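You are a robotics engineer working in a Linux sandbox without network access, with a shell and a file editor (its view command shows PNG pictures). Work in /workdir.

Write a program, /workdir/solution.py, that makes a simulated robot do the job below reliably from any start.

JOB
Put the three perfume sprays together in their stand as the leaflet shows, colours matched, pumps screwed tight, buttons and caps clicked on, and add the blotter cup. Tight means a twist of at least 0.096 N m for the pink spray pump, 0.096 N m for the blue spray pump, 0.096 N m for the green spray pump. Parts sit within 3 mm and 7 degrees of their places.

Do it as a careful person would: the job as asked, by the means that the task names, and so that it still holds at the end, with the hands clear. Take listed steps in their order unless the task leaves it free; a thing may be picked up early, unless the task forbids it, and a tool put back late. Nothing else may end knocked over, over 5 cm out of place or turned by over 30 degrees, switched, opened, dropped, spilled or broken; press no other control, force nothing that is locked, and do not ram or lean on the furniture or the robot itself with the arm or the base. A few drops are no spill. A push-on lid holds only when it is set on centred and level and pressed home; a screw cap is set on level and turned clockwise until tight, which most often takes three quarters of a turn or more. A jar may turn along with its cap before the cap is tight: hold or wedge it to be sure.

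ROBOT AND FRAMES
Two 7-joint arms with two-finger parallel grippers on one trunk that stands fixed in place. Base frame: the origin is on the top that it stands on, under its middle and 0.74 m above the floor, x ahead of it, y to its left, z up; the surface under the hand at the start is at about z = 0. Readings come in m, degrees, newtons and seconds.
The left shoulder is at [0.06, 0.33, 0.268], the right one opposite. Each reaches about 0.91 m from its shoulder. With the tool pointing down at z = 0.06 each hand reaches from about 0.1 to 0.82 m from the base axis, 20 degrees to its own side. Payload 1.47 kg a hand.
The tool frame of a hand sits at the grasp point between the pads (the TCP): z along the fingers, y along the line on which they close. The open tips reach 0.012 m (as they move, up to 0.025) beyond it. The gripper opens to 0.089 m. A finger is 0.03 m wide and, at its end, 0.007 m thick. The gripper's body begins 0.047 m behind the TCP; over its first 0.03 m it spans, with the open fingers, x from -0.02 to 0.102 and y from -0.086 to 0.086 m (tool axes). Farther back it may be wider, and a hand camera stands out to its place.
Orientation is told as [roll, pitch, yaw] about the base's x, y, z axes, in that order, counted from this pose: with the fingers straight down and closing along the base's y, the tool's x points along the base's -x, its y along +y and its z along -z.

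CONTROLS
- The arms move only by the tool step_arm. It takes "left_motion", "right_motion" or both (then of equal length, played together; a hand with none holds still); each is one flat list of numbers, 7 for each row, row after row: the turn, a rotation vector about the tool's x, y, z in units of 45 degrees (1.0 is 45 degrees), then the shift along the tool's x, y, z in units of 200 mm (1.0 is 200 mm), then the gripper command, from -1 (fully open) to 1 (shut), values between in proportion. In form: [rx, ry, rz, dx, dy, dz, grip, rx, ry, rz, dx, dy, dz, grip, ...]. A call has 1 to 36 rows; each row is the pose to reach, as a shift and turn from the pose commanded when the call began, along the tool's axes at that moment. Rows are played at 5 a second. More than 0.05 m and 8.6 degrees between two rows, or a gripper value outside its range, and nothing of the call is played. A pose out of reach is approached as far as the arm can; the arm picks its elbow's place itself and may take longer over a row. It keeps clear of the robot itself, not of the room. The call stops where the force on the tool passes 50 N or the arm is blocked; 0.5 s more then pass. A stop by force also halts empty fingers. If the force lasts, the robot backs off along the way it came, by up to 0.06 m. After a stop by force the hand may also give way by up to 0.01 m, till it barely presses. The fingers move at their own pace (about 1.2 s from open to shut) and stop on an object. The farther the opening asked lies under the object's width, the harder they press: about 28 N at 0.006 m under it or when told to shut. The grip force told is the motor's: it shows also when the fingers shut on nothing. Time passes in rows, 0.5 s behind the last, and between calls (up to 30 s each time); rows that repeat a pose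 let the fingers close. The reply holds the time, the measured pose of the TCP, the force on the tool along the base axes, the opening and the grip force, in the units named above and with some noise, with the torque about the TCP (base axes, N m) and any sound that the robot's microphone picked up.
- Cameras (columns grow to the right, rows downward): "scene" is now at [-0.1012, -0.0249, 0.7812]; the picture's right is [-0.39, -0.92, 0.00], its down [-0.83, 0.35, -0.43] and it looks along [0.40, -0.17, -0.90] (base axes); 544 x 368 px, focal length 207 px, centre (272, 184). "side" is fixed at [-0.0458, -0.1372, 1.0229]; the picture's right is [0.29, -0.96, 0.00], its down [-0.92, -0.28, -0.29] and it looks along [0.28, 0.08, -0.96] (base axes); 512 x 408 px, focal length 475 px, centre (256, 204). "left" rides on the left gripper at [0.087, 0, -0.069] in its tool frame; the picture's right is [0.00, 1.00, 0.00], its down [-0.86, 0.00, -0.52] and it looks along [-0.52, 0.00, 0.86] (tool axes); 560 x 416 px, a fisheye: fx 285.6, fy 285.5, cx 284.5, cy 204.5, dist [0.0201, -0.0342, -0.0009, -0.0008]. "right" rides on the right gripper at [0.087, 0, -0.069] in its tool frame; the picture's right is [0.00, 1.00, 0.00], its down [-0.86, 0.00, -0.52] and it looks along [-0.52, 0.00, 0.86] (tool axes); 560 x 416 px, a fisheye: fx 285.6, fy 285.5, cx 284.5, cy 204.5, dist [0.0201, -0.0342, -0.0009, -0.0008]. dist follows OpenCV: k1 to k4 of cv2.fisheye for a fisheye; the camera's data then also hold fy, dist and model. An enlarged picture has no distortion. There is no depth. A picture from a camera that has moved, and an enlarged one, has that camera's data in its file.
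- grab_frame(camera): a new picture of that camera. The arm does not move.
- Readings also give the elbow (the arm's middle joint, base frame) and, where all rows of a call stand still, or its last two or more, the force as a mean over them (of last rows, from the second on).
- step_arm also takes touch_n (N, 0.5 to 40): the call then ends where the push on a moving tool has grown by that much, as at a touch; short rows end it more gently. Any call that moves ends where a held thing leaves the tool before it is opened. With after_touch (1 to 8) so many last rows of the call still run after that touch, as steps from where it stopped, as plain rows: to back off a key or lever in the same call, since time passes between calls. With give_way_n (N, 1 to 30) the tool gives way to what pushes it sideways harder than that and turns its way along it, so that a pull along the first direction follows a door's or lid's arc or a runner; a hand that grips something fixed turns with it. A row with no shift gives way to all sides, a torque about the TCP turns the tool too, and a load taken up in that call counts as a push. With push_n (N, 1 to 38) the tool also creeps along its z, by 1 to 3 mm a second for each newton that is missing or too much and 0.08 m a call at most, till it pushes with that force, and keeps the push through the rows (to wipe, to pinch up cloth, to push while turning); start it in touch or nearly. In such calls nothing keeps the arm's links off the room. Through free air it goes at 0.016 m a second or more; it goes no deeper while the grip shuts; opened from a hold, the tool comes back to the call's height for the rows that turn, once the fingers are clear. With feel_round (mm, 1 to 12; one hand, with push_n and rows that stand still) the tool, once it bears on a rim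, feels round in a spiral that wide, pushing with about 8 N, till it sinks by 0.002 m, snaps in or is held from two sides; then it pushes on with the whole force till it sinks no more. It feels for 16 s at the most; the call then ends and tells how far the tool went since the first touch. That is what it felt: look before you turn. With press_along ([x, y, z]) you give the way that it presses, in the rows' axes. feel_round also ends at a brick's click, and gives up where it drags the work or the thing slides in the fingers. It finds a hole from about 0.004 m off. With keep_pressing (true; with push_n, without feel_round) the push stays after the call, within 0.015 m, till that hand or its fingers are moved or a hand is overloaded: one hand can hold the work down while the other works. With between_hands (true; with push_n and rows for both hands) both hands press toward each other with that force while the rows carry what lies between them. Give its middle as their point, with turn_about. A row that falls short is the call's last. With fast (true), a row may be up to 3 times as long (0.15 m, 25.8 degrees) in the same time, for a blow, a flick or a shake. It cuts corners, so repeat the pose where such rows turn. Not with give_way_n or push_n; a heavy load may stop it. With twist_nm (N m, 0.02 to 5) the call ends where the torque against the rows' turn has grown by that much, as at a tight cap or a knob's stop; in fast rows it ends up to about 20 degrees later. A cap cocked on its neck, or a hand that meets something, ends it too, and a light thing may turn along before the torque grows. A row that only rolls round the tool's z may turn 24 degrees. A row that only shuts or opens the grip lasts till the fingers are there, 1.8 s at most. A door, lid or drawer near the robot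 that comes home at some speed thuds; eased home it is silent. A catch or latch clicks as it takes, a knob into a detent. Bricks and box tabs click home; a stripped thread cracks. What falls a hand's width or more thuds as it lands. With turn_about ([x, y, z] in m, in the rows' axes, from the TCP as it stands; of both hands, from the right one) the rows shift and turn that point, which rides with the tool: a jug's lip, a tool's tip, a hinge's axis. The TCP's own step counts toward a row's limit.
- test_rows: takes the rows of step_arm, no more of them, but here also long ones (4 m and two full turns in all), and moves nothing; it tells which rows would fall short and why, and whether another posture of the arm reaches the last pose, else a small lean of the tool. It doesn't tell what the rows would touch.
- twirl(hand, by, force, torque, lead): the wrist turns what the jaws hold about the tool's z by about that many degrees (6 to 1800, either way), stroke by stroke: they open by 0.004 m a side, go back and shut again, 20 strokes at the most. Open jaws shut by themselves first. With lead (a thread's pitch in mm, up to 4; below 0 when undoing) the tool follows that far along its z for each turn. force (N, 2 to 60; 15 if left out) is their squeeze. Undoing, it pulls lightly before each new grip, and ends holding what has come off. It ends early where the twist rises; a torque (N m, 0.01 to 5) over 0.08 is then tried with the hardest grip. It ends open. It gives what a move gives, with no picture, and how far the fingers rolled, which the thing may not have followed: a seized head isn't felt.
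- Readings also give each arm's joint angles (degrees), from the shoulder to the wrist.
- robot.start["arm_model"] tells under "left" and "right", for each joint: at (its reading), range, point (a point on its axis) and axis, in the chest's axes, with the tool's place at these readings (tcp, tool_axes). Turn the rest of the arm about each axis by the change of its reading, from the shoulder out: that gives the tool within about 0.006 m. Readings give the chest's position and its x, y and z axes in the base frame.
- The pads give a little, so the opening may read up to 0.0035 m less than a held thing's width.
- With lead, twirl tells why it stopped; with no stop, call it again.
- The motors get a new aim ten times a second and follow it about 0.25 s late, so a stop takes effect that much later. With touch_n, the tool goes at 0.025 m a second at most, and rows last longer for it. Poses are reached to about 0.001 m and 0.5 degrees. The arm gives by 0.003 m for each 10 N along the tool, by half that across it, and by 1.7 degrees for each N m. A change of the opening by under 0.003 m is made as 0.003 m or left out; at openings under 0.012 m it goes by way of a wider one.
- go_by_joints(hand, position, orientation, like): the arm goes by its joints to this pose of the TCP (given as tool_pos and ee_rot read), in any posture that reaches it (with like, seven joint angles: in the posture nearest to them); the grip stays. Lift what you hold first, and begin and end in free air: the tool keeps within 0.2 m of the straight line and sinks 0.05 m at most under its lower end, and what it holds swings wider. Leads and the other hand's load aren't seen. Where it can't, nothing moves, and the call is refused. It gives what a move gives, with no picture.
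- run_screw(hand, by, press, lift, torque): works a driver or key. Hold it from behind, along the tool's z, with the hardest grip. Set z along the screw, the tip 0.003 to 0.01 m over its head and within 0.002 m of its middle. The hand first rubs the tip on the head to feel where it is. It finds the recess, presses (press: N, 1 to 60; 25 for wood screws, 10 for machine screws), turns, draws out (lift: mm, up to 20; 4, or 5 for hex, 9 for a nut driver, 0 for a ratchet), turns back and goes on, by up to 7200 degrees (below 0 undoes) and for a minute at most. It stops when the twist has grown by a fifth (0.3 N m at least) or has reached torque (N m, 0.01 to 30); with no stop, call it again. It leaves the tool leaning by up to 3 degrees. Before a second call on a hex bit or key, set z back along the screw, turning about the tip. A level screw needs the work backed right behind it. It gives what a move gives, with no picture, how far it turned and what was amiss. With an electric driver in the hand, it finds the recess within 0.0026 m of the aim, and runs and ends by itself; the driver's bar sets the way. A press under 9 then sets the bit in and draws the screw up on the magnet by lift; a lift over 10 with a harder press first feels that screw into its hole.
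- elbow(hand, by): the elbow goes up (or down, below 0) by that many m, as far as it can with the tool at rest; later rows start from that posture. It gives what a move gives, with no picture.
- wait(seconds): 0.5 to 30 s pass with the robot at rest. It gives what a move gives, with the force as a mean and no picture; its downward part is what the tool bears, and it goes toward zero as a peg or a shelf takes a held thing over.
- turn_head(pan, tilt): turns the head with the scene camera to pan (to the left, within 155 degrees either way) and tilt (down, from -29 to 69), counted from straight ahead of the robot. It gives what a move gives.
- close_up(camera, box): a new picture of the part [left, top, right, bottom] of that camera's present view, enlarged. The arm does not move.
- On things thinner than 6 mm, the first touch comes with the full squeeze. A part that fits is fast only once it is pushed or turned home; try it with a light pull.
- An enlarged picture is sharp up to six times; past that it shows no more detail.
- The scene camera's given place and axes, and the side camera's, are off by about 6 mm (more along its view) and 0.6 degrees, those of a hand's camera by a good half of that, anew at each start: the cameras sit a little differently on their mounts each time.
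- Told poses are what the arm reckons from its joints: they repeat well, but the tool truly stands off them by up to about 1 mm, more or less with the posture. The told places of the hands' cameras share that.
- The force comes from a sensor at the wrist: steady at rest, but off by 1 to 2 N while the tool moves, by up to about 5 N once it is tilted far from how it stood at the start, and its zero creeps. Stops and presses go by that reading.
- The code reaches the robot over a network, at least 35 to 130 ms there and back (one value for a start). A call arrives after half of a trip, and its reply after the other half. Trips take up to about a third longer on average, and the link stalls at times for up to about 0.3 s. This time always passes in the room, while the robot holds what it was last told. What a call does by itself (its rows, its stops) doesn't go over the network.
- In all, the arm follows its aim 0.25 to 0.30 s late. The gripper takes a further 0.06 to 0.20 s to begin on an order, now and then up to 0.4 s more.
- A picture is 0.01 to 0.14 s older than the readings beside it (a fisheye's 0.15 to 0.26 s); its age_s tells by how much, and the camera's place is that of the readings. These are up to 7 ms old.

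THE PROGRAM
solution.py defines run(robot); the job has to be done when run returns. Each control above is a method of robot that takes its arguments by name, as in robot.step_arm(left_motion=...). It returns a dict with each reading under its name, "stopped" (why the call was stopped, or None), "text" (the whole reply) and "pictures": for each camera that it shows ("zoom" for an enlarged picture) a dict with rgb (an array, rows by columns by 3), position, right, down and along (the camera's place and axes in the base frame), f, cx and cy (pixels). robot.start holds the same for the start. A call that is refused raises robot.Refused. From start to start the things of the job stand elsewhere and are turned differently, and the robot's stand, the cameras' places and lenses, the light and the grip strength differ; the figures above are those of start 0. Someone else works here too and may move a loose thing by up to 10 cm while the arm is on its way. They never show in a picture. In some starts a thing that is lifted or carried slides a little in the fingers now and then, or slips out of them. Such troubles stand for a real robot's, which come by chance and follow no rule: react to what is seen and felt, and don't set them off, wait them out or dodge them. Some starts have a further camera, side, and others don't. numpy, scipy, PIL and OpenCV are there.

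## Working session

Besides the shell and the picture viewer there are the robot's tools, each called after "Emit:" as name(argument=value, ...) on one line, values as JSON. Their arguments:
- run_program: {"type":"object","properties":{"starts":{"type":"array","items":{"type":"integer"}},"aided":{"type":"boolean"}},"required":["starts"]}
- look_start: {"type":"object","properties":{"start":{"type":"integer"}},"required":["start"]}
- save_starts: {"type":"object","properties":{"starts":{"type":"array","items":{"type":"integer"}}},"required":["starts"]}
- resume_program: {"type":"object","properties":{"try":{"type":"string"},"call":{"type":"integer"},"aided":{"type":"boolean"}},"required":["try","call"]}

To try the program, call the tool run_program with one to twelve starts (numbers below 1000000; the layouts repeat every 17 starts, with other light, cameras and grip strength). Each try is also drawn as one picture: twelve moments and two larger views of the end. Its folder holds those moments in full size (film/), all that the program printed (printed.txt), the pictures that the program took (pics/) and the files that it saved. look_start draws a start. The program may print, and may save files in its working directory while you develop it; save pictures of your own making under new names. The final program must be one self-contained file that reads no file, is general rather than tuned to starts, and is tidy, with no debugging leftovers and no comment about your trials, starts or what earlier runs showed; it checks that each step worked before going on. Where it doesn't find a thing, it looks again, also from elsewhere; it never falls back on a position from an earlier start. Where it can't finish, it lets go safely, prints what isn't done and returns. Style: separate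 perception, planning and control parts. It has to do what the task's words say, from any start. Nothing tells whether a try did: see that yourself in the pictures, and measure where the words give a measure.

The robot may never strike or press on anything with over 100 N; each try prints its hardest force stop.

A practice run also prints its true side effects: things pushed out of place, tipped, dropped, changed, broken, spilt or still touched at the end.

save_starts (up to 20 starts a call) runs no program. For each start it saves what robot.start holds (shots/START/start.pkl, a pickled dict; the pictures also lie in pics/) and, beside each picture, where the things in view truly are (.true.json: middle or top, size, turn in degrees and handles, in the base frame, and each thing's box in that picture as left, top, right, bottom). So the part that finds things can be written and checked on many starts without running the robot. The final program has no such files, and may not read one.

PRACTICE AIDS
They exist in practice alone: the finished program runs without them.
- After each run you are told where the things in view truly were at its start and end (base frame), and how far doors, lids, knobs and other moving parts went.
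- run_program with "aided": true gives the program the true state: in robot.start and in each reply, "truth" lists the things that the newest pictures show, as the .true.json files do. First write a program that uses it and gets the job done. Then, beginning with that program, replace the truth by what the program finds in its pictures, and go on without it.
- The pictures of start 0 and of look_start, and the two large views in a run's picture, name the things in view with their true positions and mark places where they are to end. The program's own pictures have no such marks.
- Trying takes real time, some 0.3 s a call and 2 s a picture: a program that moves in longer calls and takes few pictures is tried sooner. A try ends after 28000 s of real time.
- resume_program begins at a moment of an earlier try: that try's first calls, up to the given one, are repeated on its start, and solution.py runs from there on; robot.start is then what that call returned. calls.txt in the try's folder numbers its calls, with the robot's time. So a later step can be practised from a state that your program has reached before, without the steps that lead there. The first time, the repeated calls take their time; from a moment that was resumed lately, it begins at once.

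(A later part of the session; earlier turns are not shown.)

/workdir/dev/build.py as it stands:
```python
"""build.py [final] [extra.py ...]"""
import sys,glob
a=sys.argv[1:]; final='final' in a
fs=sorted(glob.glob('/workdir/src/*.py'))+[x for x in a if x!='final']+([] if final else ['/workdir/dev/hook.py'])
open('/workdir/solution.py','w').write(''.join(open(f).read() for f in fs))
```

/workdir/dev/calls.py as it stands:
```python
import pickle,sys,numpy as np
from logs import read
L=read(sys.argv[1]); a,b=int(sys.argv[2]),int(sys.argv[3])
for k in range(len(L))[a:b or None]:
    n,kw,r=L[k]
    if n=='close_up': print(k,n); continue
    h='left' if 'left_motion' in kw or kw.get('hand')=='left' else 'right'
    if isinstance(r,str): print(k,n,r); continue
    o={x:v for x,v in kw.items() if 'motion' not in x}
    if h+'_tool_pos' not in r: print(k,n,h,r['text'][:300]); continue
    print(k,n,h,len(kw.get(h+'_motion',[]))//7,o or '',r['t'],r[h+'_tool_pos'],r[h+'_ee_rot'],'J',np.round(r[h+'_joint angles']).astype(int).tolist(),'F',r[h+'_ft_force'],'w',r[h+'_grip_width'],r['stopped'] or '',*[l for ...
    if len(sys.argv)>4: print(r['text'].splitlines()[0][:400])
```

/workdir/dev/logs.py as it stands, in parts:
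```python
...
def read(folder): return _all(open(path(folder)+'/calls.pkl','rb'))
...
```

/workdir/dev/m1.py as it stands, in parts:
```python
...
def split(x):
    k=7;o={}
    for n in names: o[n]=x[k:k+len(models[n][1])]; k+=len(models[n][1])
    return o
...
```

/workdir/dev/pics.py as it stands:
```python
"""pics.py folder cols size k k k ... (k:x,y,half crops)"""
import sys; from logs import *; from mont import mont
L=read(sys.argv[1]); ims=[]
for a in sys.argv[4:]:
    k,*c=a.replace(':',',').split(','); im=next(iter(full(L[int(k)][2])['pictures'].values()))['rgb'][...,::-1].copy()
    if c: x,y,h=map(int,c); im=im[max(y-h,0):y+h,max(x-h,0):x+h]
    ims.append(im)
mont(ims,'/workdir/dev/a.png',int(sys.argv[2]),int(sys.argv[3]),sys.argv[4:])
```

```bash
cd /workdir && cat src/70_arm.py src/75_crew.py
```

```text
# ----------------------------------------------------------------------------
# Control: one arm with its gripper and camera
# ----------------------------------------------------------------------------

class Trouble(Exception):
    """A step did not go as planned. The message tells what was seen."""


class Blocked(Trouble):
    """An arm did not get to where it was sent."""


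class Dropped(Trouble):
    """A part has left the fingers."""


class Link:
    """Calls the robot, and keeps its latest readings and what it heard."""

    def __init__(self, robot):
        self.robot = robot
        self.readings = robot.start
        self.sounds = []

    def call(self, control, **arguments):
        try:
            reply = getattr(self.robot, control)(**arguments)
        except self.robot.Refused as refusal:
            raise Blocked(f"{control} was refused: {refusal}") from refusal
        if "left_tool_pos" in reply:
            self.readings = reply
        self.sounds += [line for line in reply["text"].splitlines() if line.startswith("heard")]
        return reply

    def clicked(self):
        return any("snap" in sound or "click" in sound for sound in self.sounds)


class Arm:
    ROWS_PER_CALL = 20
    GIVE = 0.0005      # metres by which the arm yields to each newton
    OUTWARD = 0.42     # a push downward also drives the hand away from the shoulder, by this share

    def __init__(self, link, hand):
        self.link, self.hand = link, hand
        self.chain = Chain(link.robot.start, hand)
        self.lens = link.robot.start["pictures"][hand]
        self.aim = self.pose
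        self.asked_opening = self.opening
        self.told_mounts = [inverse(self.pose) @ camera_pose(self.lens)]
        self.mount = self.told_mounts[0]
        self.table_tone = None

    def read(self, name):
        return np.array(self.link.readings[f"{self.hand}_{name}"], float)

    @property
    def pose(self):
        axes = Rotation.from_euler("xyz", self.read("ee_rot"), degrees=True).as_matrix()
        return frame(axes @ FINGERS_DOWN, self.read("tool_pos"))

    @property
    def joints(self):
        return np.radians(self.read("joint angles"))

    @property
    def opening(self):
        return float(self.read("grip_width"))

    @property
    def force(self):
        return self.read("mean force" if f"{self.hand}_mean force" in self.link.readings else "ft_force")

    def rows(self, poses):
        steps = inverse(self.aim) @ np.array(poses)
        turns = Rotation.from_matrix(steps[:, :3, :3]).as_rotvec(degrees=True)
        for before, after in zip(turns, turns[1:]):
            if np.linalg.norm(after - before) > 180:
                after -= 360 * unit(after)
        rows = np.column_stack([turns / 45, steps[:, :3, 3] / 0.2,
                                np.full(len(poses), np.clip(1 - 2 * self.asked_opening / FULL_OPENING, -1, 1))])
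        return {f"{self.hand}_motion": rows.ravel().tolist()}

    def play(self, poses, **guards):
        """Send the poses as rows. Returns why the robot stopped short, or None."""
        for first in range(0, len(poses), self.ROWS_PER_CALL):
            batch = poses[first:first + self.ROWS_PER_CALL]
            stopped = self.link.call("step_arm", **self.rows(batch), **guards)["stopped"]
            self.aim = self.pose if stopped else batch[-1]
            if stopped and "left the tool" in stopped:
                raise Dropped(f"the part slipped out of the {self.hand} hand")
            if stopped:
                return stopped
        return None

    def move(self, *poses, stride=0.04, slack=0.004):
        """Go through free air, and come to rest at the last pose, or within the slack of it."""
        stopped = self.play(subdivide([self.aim, *poses], stride, 8) + [poses[-1]] * 2)
        distance, angle = gap_between(self.pose, poses[-1])
        self.aim = blend(self.aim, self.pose, 1.0 if distance > 0.004 or angle > 2.5 else 0.5)
        if stopped or distance > slack or angle > 625 * slack:
            raise Blocked(f"the {self.hand} arm fell short of a pose ({stopped or 'no stop was told'})")

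    def settle(self, pose):
        """Go to a pose close by, and correct till it is met closely."""
        for _ in range(3):
            self.move(pose, stride=0.01)
            distance, angle = gap_between(self.pose, pose)
            if distance < 0.0006 and angle < 0.6:
                return

    def feel(self, pose, newtons, stride=0.005):
        """Go slowly toward the pose. Returns whether something was touched on the way."""
        stopped = self.play(subdivide([self.aim, pose], stride, 4) + [pose] * 2, touch_n=newtons)
        if stopped and "force on the tool changed" not in stopped:
            raise Blocked(f"the {self.hand} arm was stopped: {stopped}")
        return bool(stopped)

    def push(self, newtons, floor, until=lambda: False):
        """Push straight down with up to this force, the TCP going no lower than floor, then ease off."""
        start = self.pose[:3, 3]
        inward = unit((self.chain.shoulder - start) * (1, 1, 0))
        self.play([self.aim] * 2)
        zero, force, correction, hardest = self.force, np.zeros(3), np.zeros(3), 0.0
        for _ in range(40):
            sink = np.clip((newtons - force[2]) * self.GIVE * 1.2, 0.001, 0.0025)
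            step = correction - sink * Z + inward * sink * self.OUTWARD * (force[2] > 1 or newtons > 15)
            stopped = self.play([shifted(self.aim, step)] * 3)
            force = self.force - zero
            hardest = max(hardest, force[2])
            if stopped or hardest >= newtons or self.pose[2, 3] <= floor or until():
                break
            drift = (self.pose[:3, 3] - start) * (0.7 if newtons > 15 else 0)
            correction = (0.7 * self.GIVE * force - drift) * (1, 1, 0)
        reached = self.pose
        self.play([blend(self.aim, reached, share) for share in (0.35, 0.7, 1, 1, 1)])
        return hardest

    def grip(self, opening):
        self.asked_opening = opening
        self.play([self.aim] * 2)
        return self.opening

    def reaches(self, route, *last):
        """The robot's own word on whether it can follow the route and go on to the last poses."""
        poses = [route[k] for k in np.unique(np.linspace(0, len(route) - 1, 32).round().astype(int))] + list(last)
        return "every row is in reach" in self.link.call("test_rows", **self.rows(poses))["text"]

    def take_posture(self, pose, joints):
        angles = Rotation.from_matrix(pose[:3, :3] @ FINGERS_DOWN).as_euler("xyz", degrees=True)
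        stopped = self.link.call("go_by_joints", hand=self.hand, position=pose[:3, 3].tolist(),
                                 orientation=angles.tolist(), like=np.degrees(joints).tolist())["stopped"]
        self.aim = self.pose
        if stopped:
            raise Blocked(f"the {self.hand} arm was stopped: {stopped}")

    def twirl(self, degrees, torque):
        """Screw in what lies between the fingers. Returns whether the torque was reached."""
        reply = self.link.call("twirl", hand=self.hand, by=degrees, force=20, torque=torque, lead=THREAD_PITCH * 1000)
        self.aim, self.asked_opening = self.pose, self.opening
        return "rose to the torque" in (reply["stopped"] or "")

    def look(self, point=None, radius=None):
        """A close-up of a ball round the point, or with no point the widest square picture."""
        middle, half = np.array([self.lens["cx"], self.lens["cy"]]), np.inf
        size = np.array(self.lens["rgb"].shape[1::-1])
        if point is not None:
            local = transform(inverse(self.pose @ self.mount), point)
            middle = middle + self.lens["f"] * np.radians(angle_between(local, Z)) * unit(local[:2])
            half = self.lens["f"] * radius / np.linalg.norm(local)
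        half = np.clip(half, 45, size.min() / 2)
        middle = np.clip(middle, half, size - half)
        box = np.concatenate([middle - half, middle + half]).round().astype(int).tolist()
        picture = self.link.call("close_up", camera=self.hand, box=box)["pictures"]["zoom"]
        self.told_mounts.append(inverse(self.pose) @ camera_pose(picture))
        told = np.median(self.told_mounts, axis=0)
        tool = camera_pose(picture) @ inverse(frame(nearest_axes(told[:3, :3]), told[:3, 3]))
        return View(picture, self.hand, tool, self.mount, self.opening, self.table_tone)

    def calibrate(self):
        """Find the camera's true place from its view of the fingers. Returns whether that worked."""
        self.table_tone = self.table_tone or self.look().table
        views = []
        for opening in (0.085, 0.05, 0.02):
            self.grip(opening)
            views.append(self.look(transform(self.pose, 0.01 * Z), 0.016 + opening / 2))
        mount, agreement = fit_mount(views, self.told_mounts[-1])
        self.grip(0.0)
        if agreement > 0.4:
            self.mount = mount
        return agreement > 0.4


# ----------------------------------------------------------------------------
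# Control: moving about and looking for things
# ----------------------------------------------------------------------------

class Crew:
    """Both arms and what they know of the table. One arm works while the other waits aside."""

    def __init__(self, robot):
        self.link = Link(robot)
        self.arms = {hand: Arm(self.link, hand) for hand in HANDS}
        self.world = World([arm.chain.shoulder for arm in self.arms.values()])
        self.held = {}

    def route(self, arm, goal):
        held = self.held.get(arm.hand)
        openings = (arm.opening, arm.opening if held else arm.asked_opening)
        return plan_route(self.world, arm.chain, arm.joints, arm.aim, goal, openings, held)[0]

    def first_out_of_reach(self, arm, holds):
        """The first of the holds that the robot says it can't get to, taking them one after the other; or None."""
        poses, joints = [arm.aim], arm.joints
        for hold in holds:
            above = shifted(hold.tool, hold.loaded[-1] + 0.04 * Z)
            route, joints = plan_route(self.world, arm.chain, joints, poses[-1], above, (hold.opening,))
            poses += route
            if not arm.reaches(poses, shifted(hold.tool, hold.empty[-1]), hold.tool):
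                return hold
        return None

    def travel(self, arm, goal):
        """Take the hand to the goal over everything that stands between."""
        poses = self.route(arm, goal)
        if not arm.reaches(poses):
            self.unwind(arm)
            poses = self.route(arm, goal)
            if not arm.reaches(poses):
                raise Blocked(f"the {arm.hand} arm can't reach a pose")
        arm.move(*poses)

    def unwind(self, arm):
        """Bring the arm into its plain posture, in a place that is high up and far from the wall."""
        plain = shifted(station_pose(arm.chain, 0, 0.28, 0), 0.06 * Z)
        arm.move(*self.route(arm, frame(arm.aim[:3, :3], plain[:3, 3])), slack=0.08)
        arm.take_posture(plain, arm.chain.solve([plain])[0][0])

    def park(self, arm):
        aside = station_pose(arm.chain, *PARKING)
        if gap_between(arm.pose, aside)[0] > 0.02:
            self.travel(arm, aside)

    def make_way_for(self, arm):
        for other in self.arms.values():
            if other is not arm:
                self.park(other)

    def prepare(self):
        """Raise both hands, and find out how their cameras sit."""
        for arm in self.arms.values():
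            arm.move(shifted(arm.pose, (CRUISE - arm.pose[2, 3]) * Z))
        for arm in self.arms.values():
            self.make_way_for(arm)
            for station in STATIONS[:3]:
                self.travel(arm, station_pose(arm.chain, *station))
                if arm.calibrate():
                    break

    def sweep(self, stops):
        """A wide view from each (arm, pose)."""
        views = []
        for arm, pose in stops:
            self.make_way_for(arm)
            self.travel(arm, pose)
            if arm.opening > 0.005:
                arm.grip(0.0)
            views.append(arm.look())
        return views

    def zoom(self, stops, views, targets):
        """Go back to the stops that showed each (points, count) best. Returns each target's close-ups."""
        chosen = [best_views(views, points, self.world.others(), count) for points, count in targets]
        close_ups = [[] for _ in targets]
        for (arm, pose), view in reversed(list(zip(stops, views))):
            wanted = [k for k, best in enumerate(chosen) if view in best]
            if wanted:
                self.make_way_for(arm)
                self.travel(arm, pose)
            for k in wanted:
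                close_ups[k].append(arm.look(targets[k][0].mean(axis=0), 0.075))
        return close_ups

    def survey(self, wanted, stops, area, propped=False):
        """Look for the wanted parts, and for stand and holder while they are not known. Returns the views."""
        world, views = self.world, self.sweep(stops)
        slabs = [] if world.pockets else [find_slab(kind, views, world.fixtures) for kind in ("stand", "holder")]
        slabs = [world.put(slab) for slab in slabs if slab]
        spots = find_spots(sorted({part.solids[0].paint for part in wanted}), views, area, world.others())
        ball = lattice(0.012, 0.012, 3) + 0.02 * Z
        targets = [(place + ball, 4) for _, place in spots]
        targets += [(transform(slab.pose, [(x * along, y * 0.039, 0.014) for along in (0.03, 0.06, 0.09)]), 3)
                    for slab in slabs for x in (-1, 1) for y in (-1, 1)]
        close_ups = self.zoom(stops, views, targets)
        for k, slab in enumerate(slabs):
            near = sum(close_ups[len(spots) + 4 * k:][:4], [])
            slab = world.put(slab.at(fit_slab(slab, near, world.others(), 0.003).pose))
            reading = slab.kind == "stand" and read_strips(slab, near, world.others(slab.name))
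            if reading:
                world.put(reading[0])
                world.pockets = reading[1]
        sightings = [sighting for (paint, place), near in zip(spots, close_ups) if len(near) > 1
                     for sighting in sight_parts([part for part in wanted if part.solids[0].paint == paint],
                                                 place, near, world.others(), propped)]
        for part in choose_parts(sightings, world.others()):
            world.put(part)
        return views + sum(close_ups, [])

    def map_table(self, views):
        """Make the views agree with each other, then measure all things again and map the rest."""
        world = self.world
        for arm in self.arms.values():
            own = [view for view in views if view.hand == arm.hand]
            arm.mount = refine_mount(own, arm.mount, list(world.things.values()), world.others())
            for view in own:
                view.set_mount(arm.mount)
        for thing in list(world.things.values()):
            slab = thing.kind in ("stand", "holder")
            points = transform(thing.pose, thing.vertices[::4])
            near = [view for view in views if view.shows(points).any()] if slab else best_views(
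                views, points, world.others(thing.name), 6)
            fit = fit_slab(thing, near, world.others(), 0.003) if slab else fit_part(thing, near, world.others(), 0.003, 5)
            world.put(thing.at(fit.pose))
        world.clutter = Clutter.carve(views, world.others())
        world.back = find_far_edge(views)

    def stations(self, turned=0, near=None):
        """Every station of both arms, or those near a place. turned (degrees) gives other ones."""
        stops = [(arm, station_pose(arm.chain, azimuth + turned * (azimuth < 60), radius))
                 for arm in reversed(self.arms.values()) for azimuth, radius in STATIONS]
        if near is None:
            return stops
        nearest = np.argsort([np.linalg.norm(pose[:3, 3] - near) for _, pose in stops])
        return [stops[k] for k in sorted(nearest[:6])]
```

```bash
cd /workdir && cat src/80_skills.py src/90_job.py
```

```text
# ----------------------------------------------------------------------------
# Control: picking, placing and fastening
# ----------------------------------------------------------------------------

class Mislaid(Trouble):
    """A thing is not where it was thought to be."""

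    def __init__(self, thing, message):
        super().__init__(message)
        self.thing = thing


class Missing(Trouble):
    """A thing was not found, wherever the cameras looked."""


class Stuck(Trouble):
    """No way to go on was found."""


class Handler:
    TOUCH = 4.0          # newtons at which a careful move ends
    ARM_ERROR = 0.0017   # a single look that moves the stand by more than this is not believed
    HARDEST_PRESS = 42.0
    TIGHT = 0.18         # newton metres, with a margin over what is asked
    # Where to try next when a part meets the rim of its seat: (toward the camera, across), in millimetres.
    NUDGES = ((0, 0), (0.8, 0), (-0.8, 0), (0, 0.7), (0, -0.7), (1.5, 0), (-1.5, 0),
              (0.8, 0.7), (-0.8, -0.7), (0.8, -0.7), (-0.8, 0.7))

    def __init__(self, crew):
        self.crew, self.world = crew, crew.world
        self.trail = []          # poses by which the hand can get out of where it is, the last one first
        self.heading_for = None  # the hold that the hand is on its way to
        self.grip_width = 0.0    # of the part that was picked last

    def watch(self, arm, point, radius):
        view = arm.look(point, radius)
        if arm.hand in self.crew.held:
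            held = self.crew.held[arm.hand]
            view.blockers.append(held.at(view.tool @ held.pose))
        return view

    def measure(self, arm, thing, views):
        """Add a view of the thing to the views, and place the thing anew from them all."""
        others = self.world.others(thing.name)
        view = self.watch(arm, thing.centre, thing.radius + 0.015)
        fit = fit_slab if thing.kind == "stand" else functools.partial(fit_part, spin=6)
        latest = fit(thing, [view], others, 0.005)
        if latest.samples > (60 if thing.kind == "stand" else 15) and latest.agreement < 0.4:
            raise Mislaid(thing, f"the {thing.name} is not seen where it was")
        views.append(view)
        return self.world.put(thing.at(fit(thing.at(latest.pose), views, others, 0.002).pose))

    def creep(self, arm, pose):
        """Go on into a tight place, where nothing should be touched."""
        self.trail.append(arm.aim)
        if arm.feel(pose, self.TOUCH):
            raise Blocked(f"the {arm.hand} hand touched something on its way in")
        if gap_between(arm.pose, pose)[0] > 0.003:
            raise Blocked(f"the {arm.hand} arm fell short of a pose")

    def back_out(self, arm, way):
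        start = arm.aim
        self.trail = [shifted(start, way[-1])]
        arm.move(*[shifted(start, offset) for offset in way], stride=0.012, slack=0.02)
        self.trail = []

    def retreat(self, arm):
        """After trouble: back the way the hand came, and a little higher."""
        trail, self.trail = self.trail[::-1] or [arm.aim], []
        arm.move(*trail, shifted(trail[-1], np.clip(CRUISE - trail[-1][2, 3], 0, 0.04) * Z), stride=0.012, slack=0.08)

    def approach(self, arm, landmark, hold, short_by=0.0):
        """Bring the fingers to the hold, following the landmark as it is seen on the way.

        Returns the landmark as last seen, and the views of it.
        """
        self.crew.make_way_for(arm)
        self.heading_for, arm.asked_opening = hold, hold.opening
        self.crew.travel(arm, shifted(hold.tool, hold.empty[-1]))
        seen, views, outward = landmark, [], unit(hold.empty[0])
        for offset in [*hold.empty[-2::-1], 0.02 * outward, short_by * outward]:
            seen = self.measure(arm, seen, views)
            distance, angle = gap_between(seen.pose, landmark.pose)
            if distance > 0.004 or angle > 8:
                raise Trouble(f"the {landmark.name} is {distance * 1000:.0f} mm and {angle:.0f} degrees off where it was")
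            self.creep(arm, shifted(seen.pose @ inverse(landmark.pose) @ hold.tool, offset))
        return self.measure(arm, seen, views), views

    def pick(self, arm, part, transfer):
        hold, width = transfer.pick, transfer.grip.width
        seen, views = self.approach(arm, part, hold)
        turned = true_attitude(seen, views, self.world.others(part.name))
        if angle_between(turned.axis, seen.axis) > 20:
            self.world.put(turned)
            raise Trouble(f"the {part.name} lies another way round than it seemed to")
        found = arm.grip(0.0)
        if not width - 0.004 < found < width + 0.002:
            arm.grip(hold.opening)
            raise Mislaid(part, f"the fingers shut to {found * 1000:.1f} mm on the {part.name}")
        self.crew.held[arm.hand] = clamped(seen, arm.pose, inverse(hold.tool) @ part.pose)
        self.grip_width = width
        self.world.forget(part.name)
        self.check_hold(arm, np.cross(arm.pose[:3, 1], Z))
        self.back_out(arm, hold.loaded)
        self.check_hold(arm)

    def check_hold(self, arm, way=-Z, knocked=False):
        """See that the part is still in the fingers, and how it lies there now. It is likeliest to slide that way."""
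        held = self.crew.held[arm.hand]
        if arm.opening < self.grip_width - 0.005:
            raise Dropped(f"the {held.name} is no longer between the fingers")
        view = arm.look(transform(arm.pose, held.centre), held.radius + 0.015)
        pose = fit_in_hand(held.at(view.tool @ held.pose), view, self.world.others(), way, knocked)
        self.crew.held[arm.hand] = held.at(inverse(view.tool) @ pose)

    def locate(self, arm, support, goal, hover):
        """Look at the support while going down to hover. Returns the small move by which this arm finds it off."""
        views = []
        seen = self.measure(arm, support, views)
        arm.move(hover)
        change = self.measure(arm, seen, views).pose @ inverse(support.pose)
        if support.kind != "stand":
            return change
        self.world.put(support)
        return change if gap_between(change @ goal.pose, goal.pose)[0] < self.ARM_ERROR else frame()

    def spun_to_suit(self, arm, goal, hold):
        """The goal's pose, spun about its axis as the hold has it."""
        spins = SPINS[::12] if goal.kind == "bottle" else SPINS
        return min(goal.pose @ spins, key=lambda pose: gap_between(pose, hold.tool @ self.crew.held[arm.hand].pose)[1])

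    def descend(self, arm, goal, hold, nudge=(0, 0)):
        """Take the held part down to the goal, or till it touches. Returns the tool's pose for the goal."""
        self.check_hold(arm, knocked=any(nudge))
        tool = self.spun_to_suit(arm, goal, hold) @ inverse(self.crew.held[arm.hand].pose)
        tool = shifted(tool, (nudge[0] * unit(np.cross(tool[:3, 1], -Z)) + nudge[1] * tool[:3, 1]) / 1000)
        self.trail = [shifted(tool, hold.loaded[-1] + 0.015 * Z)]
        arm.settle(shifted(tool, hold.loaded[-1] - 0.005 * Z))
        arm.feel(shifted(tool, -0.001 * Z), 3.0, 0.003)
        return tool

    def let_go(self, arm, goal, hold):
        arm.grip(hold.opening)
        del self.crew.held[arm.hand]
        self.world.put(goal)
        self.back_out(arm, hold.empty)

    def set_down(self, arm, goal, hold):
        """Put the held part on the table."""
        self.heading_for = hold
        self.crew.travel(arm, shifted(hold.tool, hold.loaded[-1] + 0.02 * Z))
        tool = self.descend(arm, goal, hold)
        if arm.pose[2, 3] > tool[2, 3] + 0.008:
            raise Blocked(f"the {goal.name} meets something above the table")
        self.let_go(arm, goal, hold)
        if goal.kind == "button":
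            self.world.forget(goal.name)

    def insert(self, arm, goal, hold):
        """Put the held part on its seat, and press it on if it is a button or cap. Returns whether it clicked."""
        self.heading_for, link = hold, self.crew.link
        hover = shifted(hold.tool, hold.loaded[-1])
        self.crew.travel(arm, shifted(hover, 0.04 * Z))
        stroke = SEATS[goal.kind].loose - seat_offset(self.world, goal)[2] if goal.kind in PUSH_ON else 0.0
        goal = goal.at(self.locate(arm, self.world[support_of(goal)], goal, hover) @ goal.pose)
        link.sounds.clear()
        tool = self.find_seat(arm, goal, hold, stroke)
        if goal.kind in PUSH_ON and not link.clicked():
            arm.push(self.HARDEST_PRESS, tool[2, 3], link.clicked)
        self.let_go(arm, goal, hold)
        return goal.kind in PUSH_ON and link.clicked()

    def find_seat(self, arm, goal, hold, stroke):
        """Lower the part till it bears on its seat, stroke over the goal. Where it meets a rim, try close by."""
        leeway = SEATS[goal.kind].leeway
        for nudge in self.NUDGES:
            tool = self.descend(arm, goal, hold, nudge)
            met, bearing = arm.pose[2, 3], tool[2, 3] + stroke
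            if met > bearing + min(leeway, 0.003):
                arm.push(10.0, bearing)
            yielded = met - arm.pose[2, 3] > 0.0008
            if arm.pose[2, 3] < bearing + leeway + 0.003 * yielded or self.crew.link.clicked():
                return tool
            arm.move(shifted(arm.aim, (tool[2, 3] + hold.loaded[-1][2] - 0.005 - arm.aim[2, 3]) * Z), stride=0.006)
        raise Blocked(f"the {goal.name} does not go down into its place")

    def inspect(self, arm, part):
        """Look whether the part sits on its seat, and how high. Returns it as seen."""
        seen = sight_on_seat(self.world, part, self.watch(arm, part.centre, part.radius + 0.02))
        if not seen:
            raise Mislaid(part, f"the {part.name} is not seen on its seat")
        return self.world.put(seen)

    def hover_over(self, arm, part, hold):
        """Inspect the part from the start of the way in. Returns it as seen, and the hold that suits its height."""
        self.heading_for, arm.asked_opening = hold, hold.opening
        self.crew.travel(arm, shifted(hold.tool, hold.empty[-1]))
        seen = self.inspect(arm, part)
        return seen, hold._replace(tool=shifted(hold.tool, seen.pose[:3, 3] - part.pose[:3, 3]))

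    def screw(self, arm, part, hold):
        """Screw the pump on. Returns whether the twist rose to tight."""
        self.approach(arm, part, hold)
        tight = any(arm.twirl(1500, self.TIGHT) for _ in range(2))
        arm.grip(hold.opening)
        self.back_out(arm, hold.empty)
        return tight

    def press(self, arm, part, hold):
        """Press the part on with shut fingertips. Returns whether it clicked, or bore the full force when home."""
        home = hold.tool[2, 3] + SEATS[part.kind].home - seat_offset(self.world, part)[2]
        self.approach(arm, part, hold, 0.005)
        self.crew.link.sounds.clear()
        arm.feel(shifted(arm.aim, (home - 0.002 - arm.aim[2, 3]) * Z), self.TOUCH, 0.002)
        force = arm.push(self.HARDEST_PRESS, home - 0.003, self.crew.link.clicked)
        fast = (self.crew.link.clicked() or force >= self.HARDEST_PRESS) and arm.pose[2, 3] < home + 0.003
        self.back_out(arm, hold.empty)
        return fast


# ----------------------------------------------------------------------------
# The job
# ----------------------------------------------------------------------------

class Job:
    TRIES = 16     # steps with one part before it is given up
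    PLANS = 30     # plans for one step that the robot may turn down

    def __init__(self, robot):
        self.crew = Crew(robot)
        self.world = self.crew.world
        self.planner = Planner(self.world, {hand: arm.chain for hand, arm in self.crew.arms.items()})
        self.handler = Handler(self.crew)
        self.grip = None         # on the part that was picked last
        self.done = set()

    @property
    def arm(self):
        return self.crew.arms[self.planner.busy_hand]

    def take_stock(self):
        self.crew.prepare()
        views = []
        for turned in (0, 12, -12):
            missing = [part for part in kit_parts() if part.name not in self.world]
            if missing or not self.world.pockets:
                views += self.crew.survey(missing, self.crew.stations(turned), WORK_AREA)
        if not self.world.pockets:
            raise Missing("the stand with its coloured strips is nowhere to be seen")
        self.crew.map_table(views)

    def vetted(self, make_plan, holds_of):
        """The best plan that the robot says it can follow."""
        for _ in range(self.PLANS):
            plan = make_plan()
            if not plan:
                break
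            self.planner.busy_hand = plan.hand
            self.crew.make_way_for(self.arm)
            doubtful = self.crew.first_out_of_reach(self.arm, holds_of(plan))
            if not doubtful:
                return plan
            self.planner.vetoes[plan.hand].append(doubtful.tool)
        raise Stuck("no safe way to do the next step was found")

    def hover_over(self, part):
        """Go to a part that should sit on its seat. Returns it as seen, and the hold for working on it."""
        hold = self.vetted(lambda: self.planner.visit(part), lambda visit: [visit.hold]).hold
        return self.handler.hover_over(self.arm, part, hold)

    def carry(self, part):
        """Take the part to its seat, or nearer to that. Returns whether it clicked on."""
        transfer = self.vetted(lambda: self.planner.transfer(part), lambda plan: [plan.pick, plan.place])
        self.grip = transfer.grip
        self.handler.pick(self.arm, part, transfer)
        if not is_on_seat(self.world, transfer.goal):
            self.planner.set_downs[part.name] += 1
            self.handler.set_down(self.arm, transfer.goal, transfer.place)
            return False
        clicked = self.handler.insert(self.arm, transfer.goal, transfer.place)
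        self.handler.inspect(self.arm, self.world[part.name])
        return clicked

    def fasten(self, part):
        """Screw or press on a part that sits on its seat."""
        part, hold = self.hover_over(part)
        felt = (self.handler.screw if part.kind == "pump" else self.handler.press)(self.arm, part, hold)
        self.handler.inspect(self.arm, part)
        if not felt:
            raise Trouble(f"the {part.name} was not felt to go home")

    def find_again(self, model):
        """Look for a part on its seat if it was there last, then round where it was, then everywhere."""
        last = self.world.last_seen.get(model.name)
        for _ in range(2 if last and is_on_seat(self.world, last) else 0):
            with contextlib.suppress(Mislaid):
                return self.hover_over(last)[0]
            self.planner.vetoes[self.arm.hand].append(self.handler.heading_for.tool)
        searches = [(self.crew.stations(near=last.centre), (last.centre - 0.2, last.centre + 0.2))] if last else []
        for stops, area in searches + [(self.crew.stations(turned), WORK_AREA) for turned in (12, -12)]:
            views = self.crew.survey([model], stops, area, propped=True)
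            if model.name in self.world:
                self.world.clutter = self.world.clutter.cleared_round(self.world[model.name], views, self.world.others())
                return self.world[model.name]
        raise Missing(f"the {model.name} is nowhere to be seen")

    def find_stand_again(self):
        """Measure the stand afresh, and move along what sits in it."""
        world = self.world
        old, pockets = world["stand"], world.pockets
        seated = [world[part.name] for part in kit_parts() if part.name in world and support_of(part) in world
                  and is_on_seat(world, world[part.name])]
        for thing in seated + [old]:
            world.forget(thing.name)
        world.pockets = {}
        for stops in (self.crew.stations(near=old.centre), self.crew.stations(12)):
            if not world.pockets:
                self.crew.survey([], stops, WORK_AREA)
        if not world.pockets:
            world.pockets = pockets
            world.put(old)
        for part in seated:
            world.put(part.at(world["stand"].pose @ inverse(old.pose) @ part.pose))

    def put_down(self):
        """Set what the hand holds down in an open place."""
        arm = self.arm
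        held = self.crew.held[arm.hand]
        plan = self.planner.put_down(arm.hand, held.at(arm.pose @ held.pose), self.grip)
        if not plan:
            raise Trouble(f"no place to set the {held.name} down was found")
        self.handler.set_down(arm, *plan)

    def start_afresh(self, model):
        """Forget what the arms could not reach and where the part was, and put the arm in its plain posture."""
        self.planner.forgive()
        self.world.forget(model.name)
        self.crew.unwind(self.arm)

    def recover(self, trouble, model):
        print(f"Trouble: {trouble}.")
        if isinstance(trouble, Blocked) and self.handler.heading_for:
            self.planner.vetoes[self.arm.hand].append(self.handler.heading_for.tool)
        self.handler.heading_for = None
        if isinstance(trouble, Dropped) and self.crew.held:
            lost = self.crew.held.pop(self.arm.hand)
            self.world.last_seen[lost.name] = lost.at(self.arm.pose @ lost.pose)
        self.handler.retreat(self.arm)
        if self.crew.held:
            self.put_down()
        if isinstance(trouble, Mislaid):
            if trouble.thing.kind == "stand" or trouble.thing.name in self.done:
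                self.find_stand_again()
            else:
                self.world.forget(trouble.thing.name)
        if isinstance(trouble, Stuck):
            self.start_afresh(model)

    def advance(self, model):
        """Take the next step with one part. Returns whether the part is fitted."""
        part = self.world[model.name] if model.name in self.world else self.find_again(model)
        if not is_on_seat(self.world, part):
            if not self.carry(part):
                return False
        elif SEATS[part.kind].loose:
            self.fasten(part)
        if seat_offset(self.world, self.world[part.name])[2] > SEATS[part.kind].home + 0.0032:
            raise Trouble(f"the {part.name} is seen to stand too high")
        self.world.put(part.at(seat_pose(self.world, part, SEATS[part.kind].home)))
        return True

    def fit(self, model):
        """Take step after step with one part, and set right what goes wrong."""
        trouble, dead_ends = None, 0
        for _ in range(self.TRIES):
            try:
                if trouble:
                    self.recover(trouble, model)
                trouble = None
                if self.advance(model):
                    self.done.add(model.name)
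                    return
            except Trouble as latest:
                trouble, dead_ends = latest, dead_ends + isinstance(latest, Stuck)
                if isinstance(trouble, Missing) or dead_ends > 2:
                    raise
        raise Stuck(f"the {model.name} could not be fitted in {self.TRIES} steps")

    def do(self):
        self.take_stock()
        for model in kit_parts():
            if model.name not in self.done:
                self.planner.forgive()
                self.fit(model)

    def leave(self):
        """Set down what is still held, and take both hands clear."""
        with contextlib.suppress(Trouble):
            self.handler.retreat(self.arm)
        with contextlib.suppress(Trouble):
            if self.crew.held:
                self.put_down()
        for arm in self.crew.arms.values():
            with contextlib.suppress(Trouble):
                self.crew.park(arm)


def run(robot):
    job = Job(robot)
    try:
        job.do()
    except Trouble as trouble:
        print(f"Stopped: {trouble}.")
    finally:
        job.leave()
        undone = [part.name for part in kit_parts() if part.name not in job.done]
        print("Not done: " + ", ".join(undone) if undone else "All parts are fitted.")
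```

```bash
cd /workdir && ls runs | tail -12; export PYTHONPATH=dev:$PYTHONPATH; cat dev/show.py | head -30; python3 dev/show.py 038_start24 'xxxxx' 280 620 | cut -c1-260 | head -80
```

```text
030_start29
031_start22
032_start26
033_start26
034_start22
035_start22
036_start22
037_start22
038_start21
038_start22
038_start24
038_start25
import sys,re
skip=sys.argv[2] if len(sys.argv)>2 else '^$'
from logs import path
a,b=map(int,sys.argv[3:5]) if len(sys.argv)>3 else (0,99999)
for l in open(path(sys.argv[1])+'/dev.txt'):
    if l.startswith('[') and not a<=int(l[1:].split(']')[0])<=b: continue
    if not re.search(skip,l): print(re.sub(r' +',' ',l.rstrip())[:170])
[282] meas green bottle a0.96/70 [0.1,0.2,-0.5]
[284] meas green bottle a0.94/64 [0.0,0.2,-0.5]
[286] meas green bottle a0.94/75 [0.1,0.1,-0.5]
[288] hold w24.0 truth-belief [-0.1,-0.3,0.5] tilt 0 vs 0
[290] hold w24.0 truth-belief [-0.6,0.0,-0.2] tilt 0 vs 0
[293] meas stand a0.99/90 [-0.9,0.4,-0.0]
[295] meas stand a0.98/91 [-0.8,0.4,-0.0]
[296] hold w24.0 truth-belief [0.8,-0.3,0.3] tilt 0 vs 0
[296] AIM error [0.1,-0.0]
[298] feel False short by [0.0,0.0,1.2] F [-0.2 -0.6 2.6]
[301] insp green bottle 0.82 0.81 0.79 [0.0,-0.0,0.1] err [-0.3,-0.8,-0.4]
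[301] PLAN pink pump left 8.3 lean-105 w24 u6 v3 to[0.45 0.281 0.012] | c6.6 tilt21 cam-38 o30 e1 l3 | c0.3 tilt15 cam90 o38 e1 l1 t None
[302] VETO [True, False] row 15: the arm would meet the robot's body; short by 0.03 m and 0.0 d
[302] Trouble: no safe way to do the next step was found.
[303] UNWIND left t: 349.6
[424] REFOUND pink pump [ 0.172 -0.33 0.012] [-0.84 0.55 -0. ] ([0.172, -0.331, 0.012], 90)
[424] PLAN pink pump left 8.3 lean-105 w24 u6 v3 to[0.45 0.281 0.012] | c6.5 tilt21 cam-37 o30 e1 l3 | c0.3 tilt15 cam90 o38 e1 l1 t None
[434] meas pink pump a0.97/151 [-0.5,-0.5,0.1]
[435] Trouble: the left arm fell short of a pose.
[436] PLAN pink pump left 14.0 lean105 w3 u25 v-4 to[0.45 0.281 0.012] | c9.0 tilt21 cam143 o9 e1 l3 | c0.5 tilt15 cam-90 o17 e1 l1 t 547.7
[437] VETO [True, False] row 2: the arm is stretched; short by 0.054 m and 0.0 degrees; another
[437] Trouble: no safe way to do the next step was found.
[438] UNWIND left t: 604.3
[555] REFOUND pink pump [ 0.172 -0.33 0.012] [-0.83 0.55 -0. ] ([0.172, -0.331, 0.012], 90)
[555] PLAN pink pump left 8.3 lean-105 w24 u6 v3 to[0.45 0.281 0.012] | c6.5 tilt21 cam-37 o30 e1 l3 | c0.3 tilt15 cam90 o38 e1 l1 t None
[565] meas pink pump a0.97/152 [-0.1,-0.7,0.1]
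[567] meas pink pump a0.92/144 [-0.1,-0.6,0.1]
[568] Trouble: the left arm fell short of a pose.
[569] PLAN pink pump left 14.0 lean105 w3 u25 v-4 to[0.45 0.281 0.012] | c9.0 tilt21 cam143 o9 e1 l3 | c0.5 tilt15 cam-90 o17 e1 l1 t 801.8
[570] VETO [True, False] row 9: the arm is stretched; short by 0.002 m and 3.0 degrees; another
[570] Stopped: no safe way to do the next step was found.
[575] Not done: pink pump, blue pump, green pump, pink button, blue button, green button, pink cap, blue cap, green cap, cup
[575] real s 996 cpu 377 MB 732 {'step_arm': 366, 'test_rows': 91, 'close_up': 145, 'go_by_joints': 2}
```

```bash
cd /workdir && export PYTHONPATH=dev:$PYTHONPATH; python3 dev/calls.py 038_start24 424 437 v | cut -c1-700; ls runs/038_start24 runs/038_start24/film | head -40; cat dev/logs.py; cat dev/resume.py; cat dev/e14.py
```

```text
424 close_up
425 test_rows right every row is in reach
426 step_arm right 20  527.2 [0.3636, -0.5983, 0.3602] [-0.1, 1.5, 138.6] J [0, -19, -34, 111, -11, 84, 10] F [0.0, -0.6, -0.2] w 0.0 
t: 527.2
427 step_arm right 6  529.1 [0.3311, -0.6515, 0.3607] [0.1, 0.2, 130.4] J [-3, -15, -40, 107, -10, 85, 8] F [-0.3, -0.4, -0.1] w 0.0 
t: 529.1
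428 test_rows left every row is in reach
429 test_rows left every row is in reach
430 test_rows left every row is in reach
431 step_arm left 20  535.1 [0.5747, 0.244, 0.3182] [8.2, -3.8, -168.4] J [7, 9, -2, 91, 9, 81, 16] F [0.4, 0.5, 0.9] w 0.03 
t: 535.1
432 step_arm left 20  539.9 [0.2839, -0.2758, 0.275] [14.8, -12.9, 149.3] J [52, 42, 21, 54, 6, 88, 38] F [-0.2, 0.5, 0.6] w 0.03 
t: 539.9
433 step_arm left 10  542.5 [0.1889, -0.3157, 0.0885] [15.5, -14.7, 142.7] J [58, 50, 22, 71, 5, 64, 35] F [0.3, 0.1, 0.9] w 0.03 
t: 542.5
434 close_up
435 step_arm left 10 {'touch_n': 4.0} 545.0 [0.176, -0.3186, 0.0555] [15.5, -14.7, 143.2] J [59, 52, 21, 73, 5, 59, 36] F [0.4, 0.3, 0.9] w 0.03 
t: 545.0
436 step_arm left 10  547.7 [0.1905, -0.315, 0.1323] [15.5, -14.6, 142.7] J [58, 47, 22, 69, 5, 68, 36] F [0.1, 0.2, 1.0] w 0.03 
t: 547.7
runs/038_start24:
calls.pkl
calls.txt
dev.txt
film
film.png
pics
printed.txt
solution.py
states.pkl.gz

runs/038_start24/film:
00_0s.png
01_31s.png
02_70s.png
03_98s.png
04_127s.png
05_162s.png
06_244s.png
07_318s.png
08_412s.png
09_523s.png
10_749s.png
11_870s.png
"""read(folder) -> list of (name, kw, reply) ; states(folder) -> {call: state} ; Run(folder).view(k), .world(k), .truth(k)"""
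import pickle,gzip,cv2,numpy as np,sys,glob
sys.path.insert(0,'/workdir/dev')
def _all(f):
    out=[]
    try:
        while True: out.append(pickle.load(f))
    except EOFError: return out
def path(folder): return folder if '/' in folder else glob.glob('/workdir/runs/'+folder+'*')[0]
def read(folder): return _all(open(path(folder)+'/calls.pkl','rb'))
def states(folder): return dict(_all(gzip.open(path(folder)+'/states.pkl.gz','rb')))
def full(r):
    if not isinstance(r,dict) or not r.get('pictures'): return r
    return {**r,'pictures':{k:{**p,'rgb':cv2.imdecode(np.frombuffer(p['rgb'],np.uint8),1)[...,::-1].copy()} for k,p in r['pictures'].items()}}
class Run:
    def __init__(s,folder,first=None):
        from replay import load
        s.m=load(); s.log=read(folder); s.states=states(folder); s.start=full((read(first) if first else s.log)[0][2])
        s.chains={k:s.m.Chain(s.start,k) for k in s.m.HANDS}
    def state(s,k): return s.states[max([j for j in s.states if j<=k] or [min(s.states)])]
    def world(s,k):
        m,t=s.m,s.state(k); w=m.World([c.shoulder for c in s.chains.values()])
        w.things={n:m.Thing(*v) for n,v in t['things'].items()}; w.last_seen={n:m.Thing(*v) for n,v in t['last'].items()}
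        w.pockets,w.back,w.clutter=t['pockets'],t['back'],m.Clutter(t['heights'].astype(float)); return w
    def readings(s,k): return next(x[2] for x in s.log[k::-1] if isinstance(x[2],dict) and 'left_grip_width' in x[2])
    def view(s,k):
        m=s.m; n,kw,rep=s.log[k]; hand=kw['camera']; pic=full(rep)['pictures']['zoom']; mount,told,tone=s.state(k)['arms'][hand][:3]
        return m.View(pic,hand,m.camera_pose(pic)@m.inverse(m.frame(m.nearest_axes(told[:3,:3]),told[:3,3])),mount,s.readings(k)[hand+'_grip_width'],tone)
    def looks(s,a,b): return [k for k in range(a,min(b,len(s.log))) if s.log[k][0]=='close_up']
    def truth(s,k):
        from data import short
        return {short(t['name']):t for t in s.log[k][2].get('truth') or []}
"""resume.py first-folder folder call [extra.py ...] : builds a solution.py that restores the state saved at that call"""
import sys,pickle,base64,zlib,subprocess
from logs import *
first,folder,k=sys.argv[1],sys.argv[2],int(sys.argv[3]); start=full(read(first)[0][2]); S=states(folder)
if k not in S: sys.exit(f'no state at {k}; there are {list(S)}')
start={**start,'truth':None,'pictures':{h:{**start['pictures'][h],'rgb':np.zeros_like(start['pictures'][h]['rgb'])} for h in ('left','right')}}
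open('/workdir/dev/_state.py','w').write(f"\nimport pickle,base64,zlib\n_RESUME=pickle.loads(zlib.decompress(base64.b64decode({base64.b64encode(zlib.compress(pickle.dumps((start,S[k])))).decode()!r})))\n")
subprocess.run(['python3','/workdir/dev/build.py','/workdir/dev/spy.py','/workdir/dev/_state.py',*sys.argv[4:]])

def run(robot):
    import pickle
    job=Job(robot); c=job.crew; L,A=c.arms['left'],c.arms['right']; W=c.world; W.clutter=Clutter(np.zeros_like(W.clutter.heights))
    for arm in c.arms.values(): arm.move(shifted(arm.pose, (CRUISE - arm.pose[2, 3]) * Z))
    c.park(L); c.travel(A,station_pose(A.chain,0,.3,0)); out=[]
    Chain.LIMITS=np.radians([(-170, 170), (-114, 80), (-60, 60), (45, 180), (-170, 170), (-90, 170), (-170, 170)])
    for r,az,hd,tilt,cam in itertools.product((.1,.125,.15,.18),(0,55),(0,45,-45,90,-90),(0,15,30,45,60),(0,180)):
        if tilt==0 and hd: continue
        p=A.chain.shoulder*(1,1,0)+turn(Z,az)@(r,0,0.018)
        g=frame(tool_axes(az+hd+180,tilt)@turn(Z,cam),p); up=shifted(g,0.06*Z-0.04*g[:3,2])
        j,ok=A.chain.solve([g]); body=body_clearance(W,[g])[0]; link=link_clearance(W,A.chain,j)[0]
        if body<-0.005: continue
        route=plan_route(W,A.chain,A.joints,A.aim,up,(0.03,))[0]
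        yes=A.reaches(route,g); t=c.link.call("test_rows", **A.rows([route[k] for k in np.unique(np.linspace(0, len(route) - 1, 32).round().astype(int))]+[g]))['text'] if not yes else ''
        out.append((r,az,hd,tilt,cam,ok[0],np.degrees(j[0]),body,link,yes,t))
    pickle.dump(out,open('reach.pkl','wb'))
```

Emit:
look_start(start=24)

```text
t: 0.0
left_tool_pos: [0.3833, 0.0788, 0.3369]
left_ee_rot: [0.0, 0.0, 0.0]
left_ft_force: [0.0, 0.0, 0.0]
left_wrist_torque: [0.0, 0.0, 0.0]
left_grip_width: 0.0888
left_grasp_force: 0.1
left_joint angles: [39.8, -13.4, -1.7, 113.1, -0.4, 80.3, -141.8]
left_elbow: [0.048, 0.342, 0.565]
right_tool_pos: [0.4048, -0.2239, 0.2571]
right_ee_rot: [0.0, 0.0, 0.0]
right_ft_force: [0.0, 0.0, 0.0]
right_wrist_torque: [0.0, 0.0, 0.0]
right_grip_width: 0.0888
right_grasp_force: 0.1
right_joint angles: [77.3, -36.8, -48.9, 132.5, -27.8, 75.6, -137.8]
right_elbow: [0.0661, -0.4829, 0.523]
chest position: [-0.0002, -0.0, 0.268]
chest axes: [[1.0, 0.0004, 0.0], [-0.0004, 1.0, 0.0], [0.0, 0.0, 1.0]]
head pan, tilt: [-13.0, 62.7]
pictures: runs/039_start24/pics/000_scene.png, runs/039_start24/pics/000_right.png, runs/039_start24/pics/000_left.png, runs/039_start24/pics/000_side.png
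```

View /workdir/runs/039_start24/pics/000_scene.png

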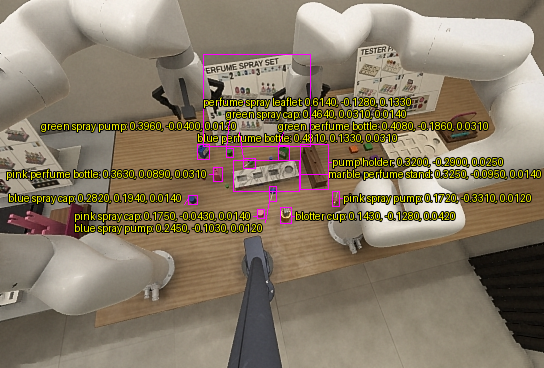

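```bash
cd /workdir && export PYTHONPATH=dev:$PYTHONPATH; python3 - <<'E'
from logs import *
L=read('038_start24')
for k in (302,433,435,437,568,570):
    n,kw,r=L[k]; print(k,n,r['text'][:900] if n=='test_rows' else r['text'].split('\n')[-3:],r.get('stopped'))
E
python3 dev/pics.py 038_start24 3 420 434 565 567
```

```text
302 test_rows left hand would fall short: row 15 (row 15: the arm would meet the robot's body; short by 0.03 m and 0.0 degrees; no clear posture reaches the last pose from here) None
433 step_arm ['chest position: [-0.0002, -0.0, 0.268]', 'chest axes: [[1.0, 0.0, 0.0], [0.0, 1.0, 0.0], [0.0, 0.0, 1.0]]', 'head pan, tilt: [-13.0, 62.7]'] None
435 step_arm ['chest position: [-0.0002, -0.0, 0.268]', 'chest axes: [[1.0, 0.0, 0.0], [0.0, 1.0, 0.0], [0.0, 0.0, 1.0]]', 'head pan, tilt: [-13.0, 62.7]'] None
437 test_rows left hand would fall short: row 2, 6, 7, 8, 9, 10, 11, 12, 13, 14, 15, 16, 17, 18, 19, 20, 21, 22, 23, 24, 25, 26, 27, 28, 29, 30, 31, 32 (row 2: the arm is stretched; short by 0.054 m and 0.0 degrees; another posture of the arm reaches the last pose) None
568 step_arm ['chest position: [-0.0002, -0.0, 0.268]', 'chest axes: [[1.0, 0.0, 0.0], [0.0, 1.0, 0.0], [0.0, 0.0, 1.0]]', 'head pan, tilt: [-13.0, 62.7]'] None
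570 test_rows left hand would fall short: row 9, 10, 11, 12, 13, 14, 15, 16, 17, 18, 19, 20, 21, 22, 23, 24, 25, 26, 27, 28, 29, 30, 31, 32 (row 9: the arm is stretched; short by 0.002 m and 3.0 degrees; another posture of the arm reaches the last pose) None
```

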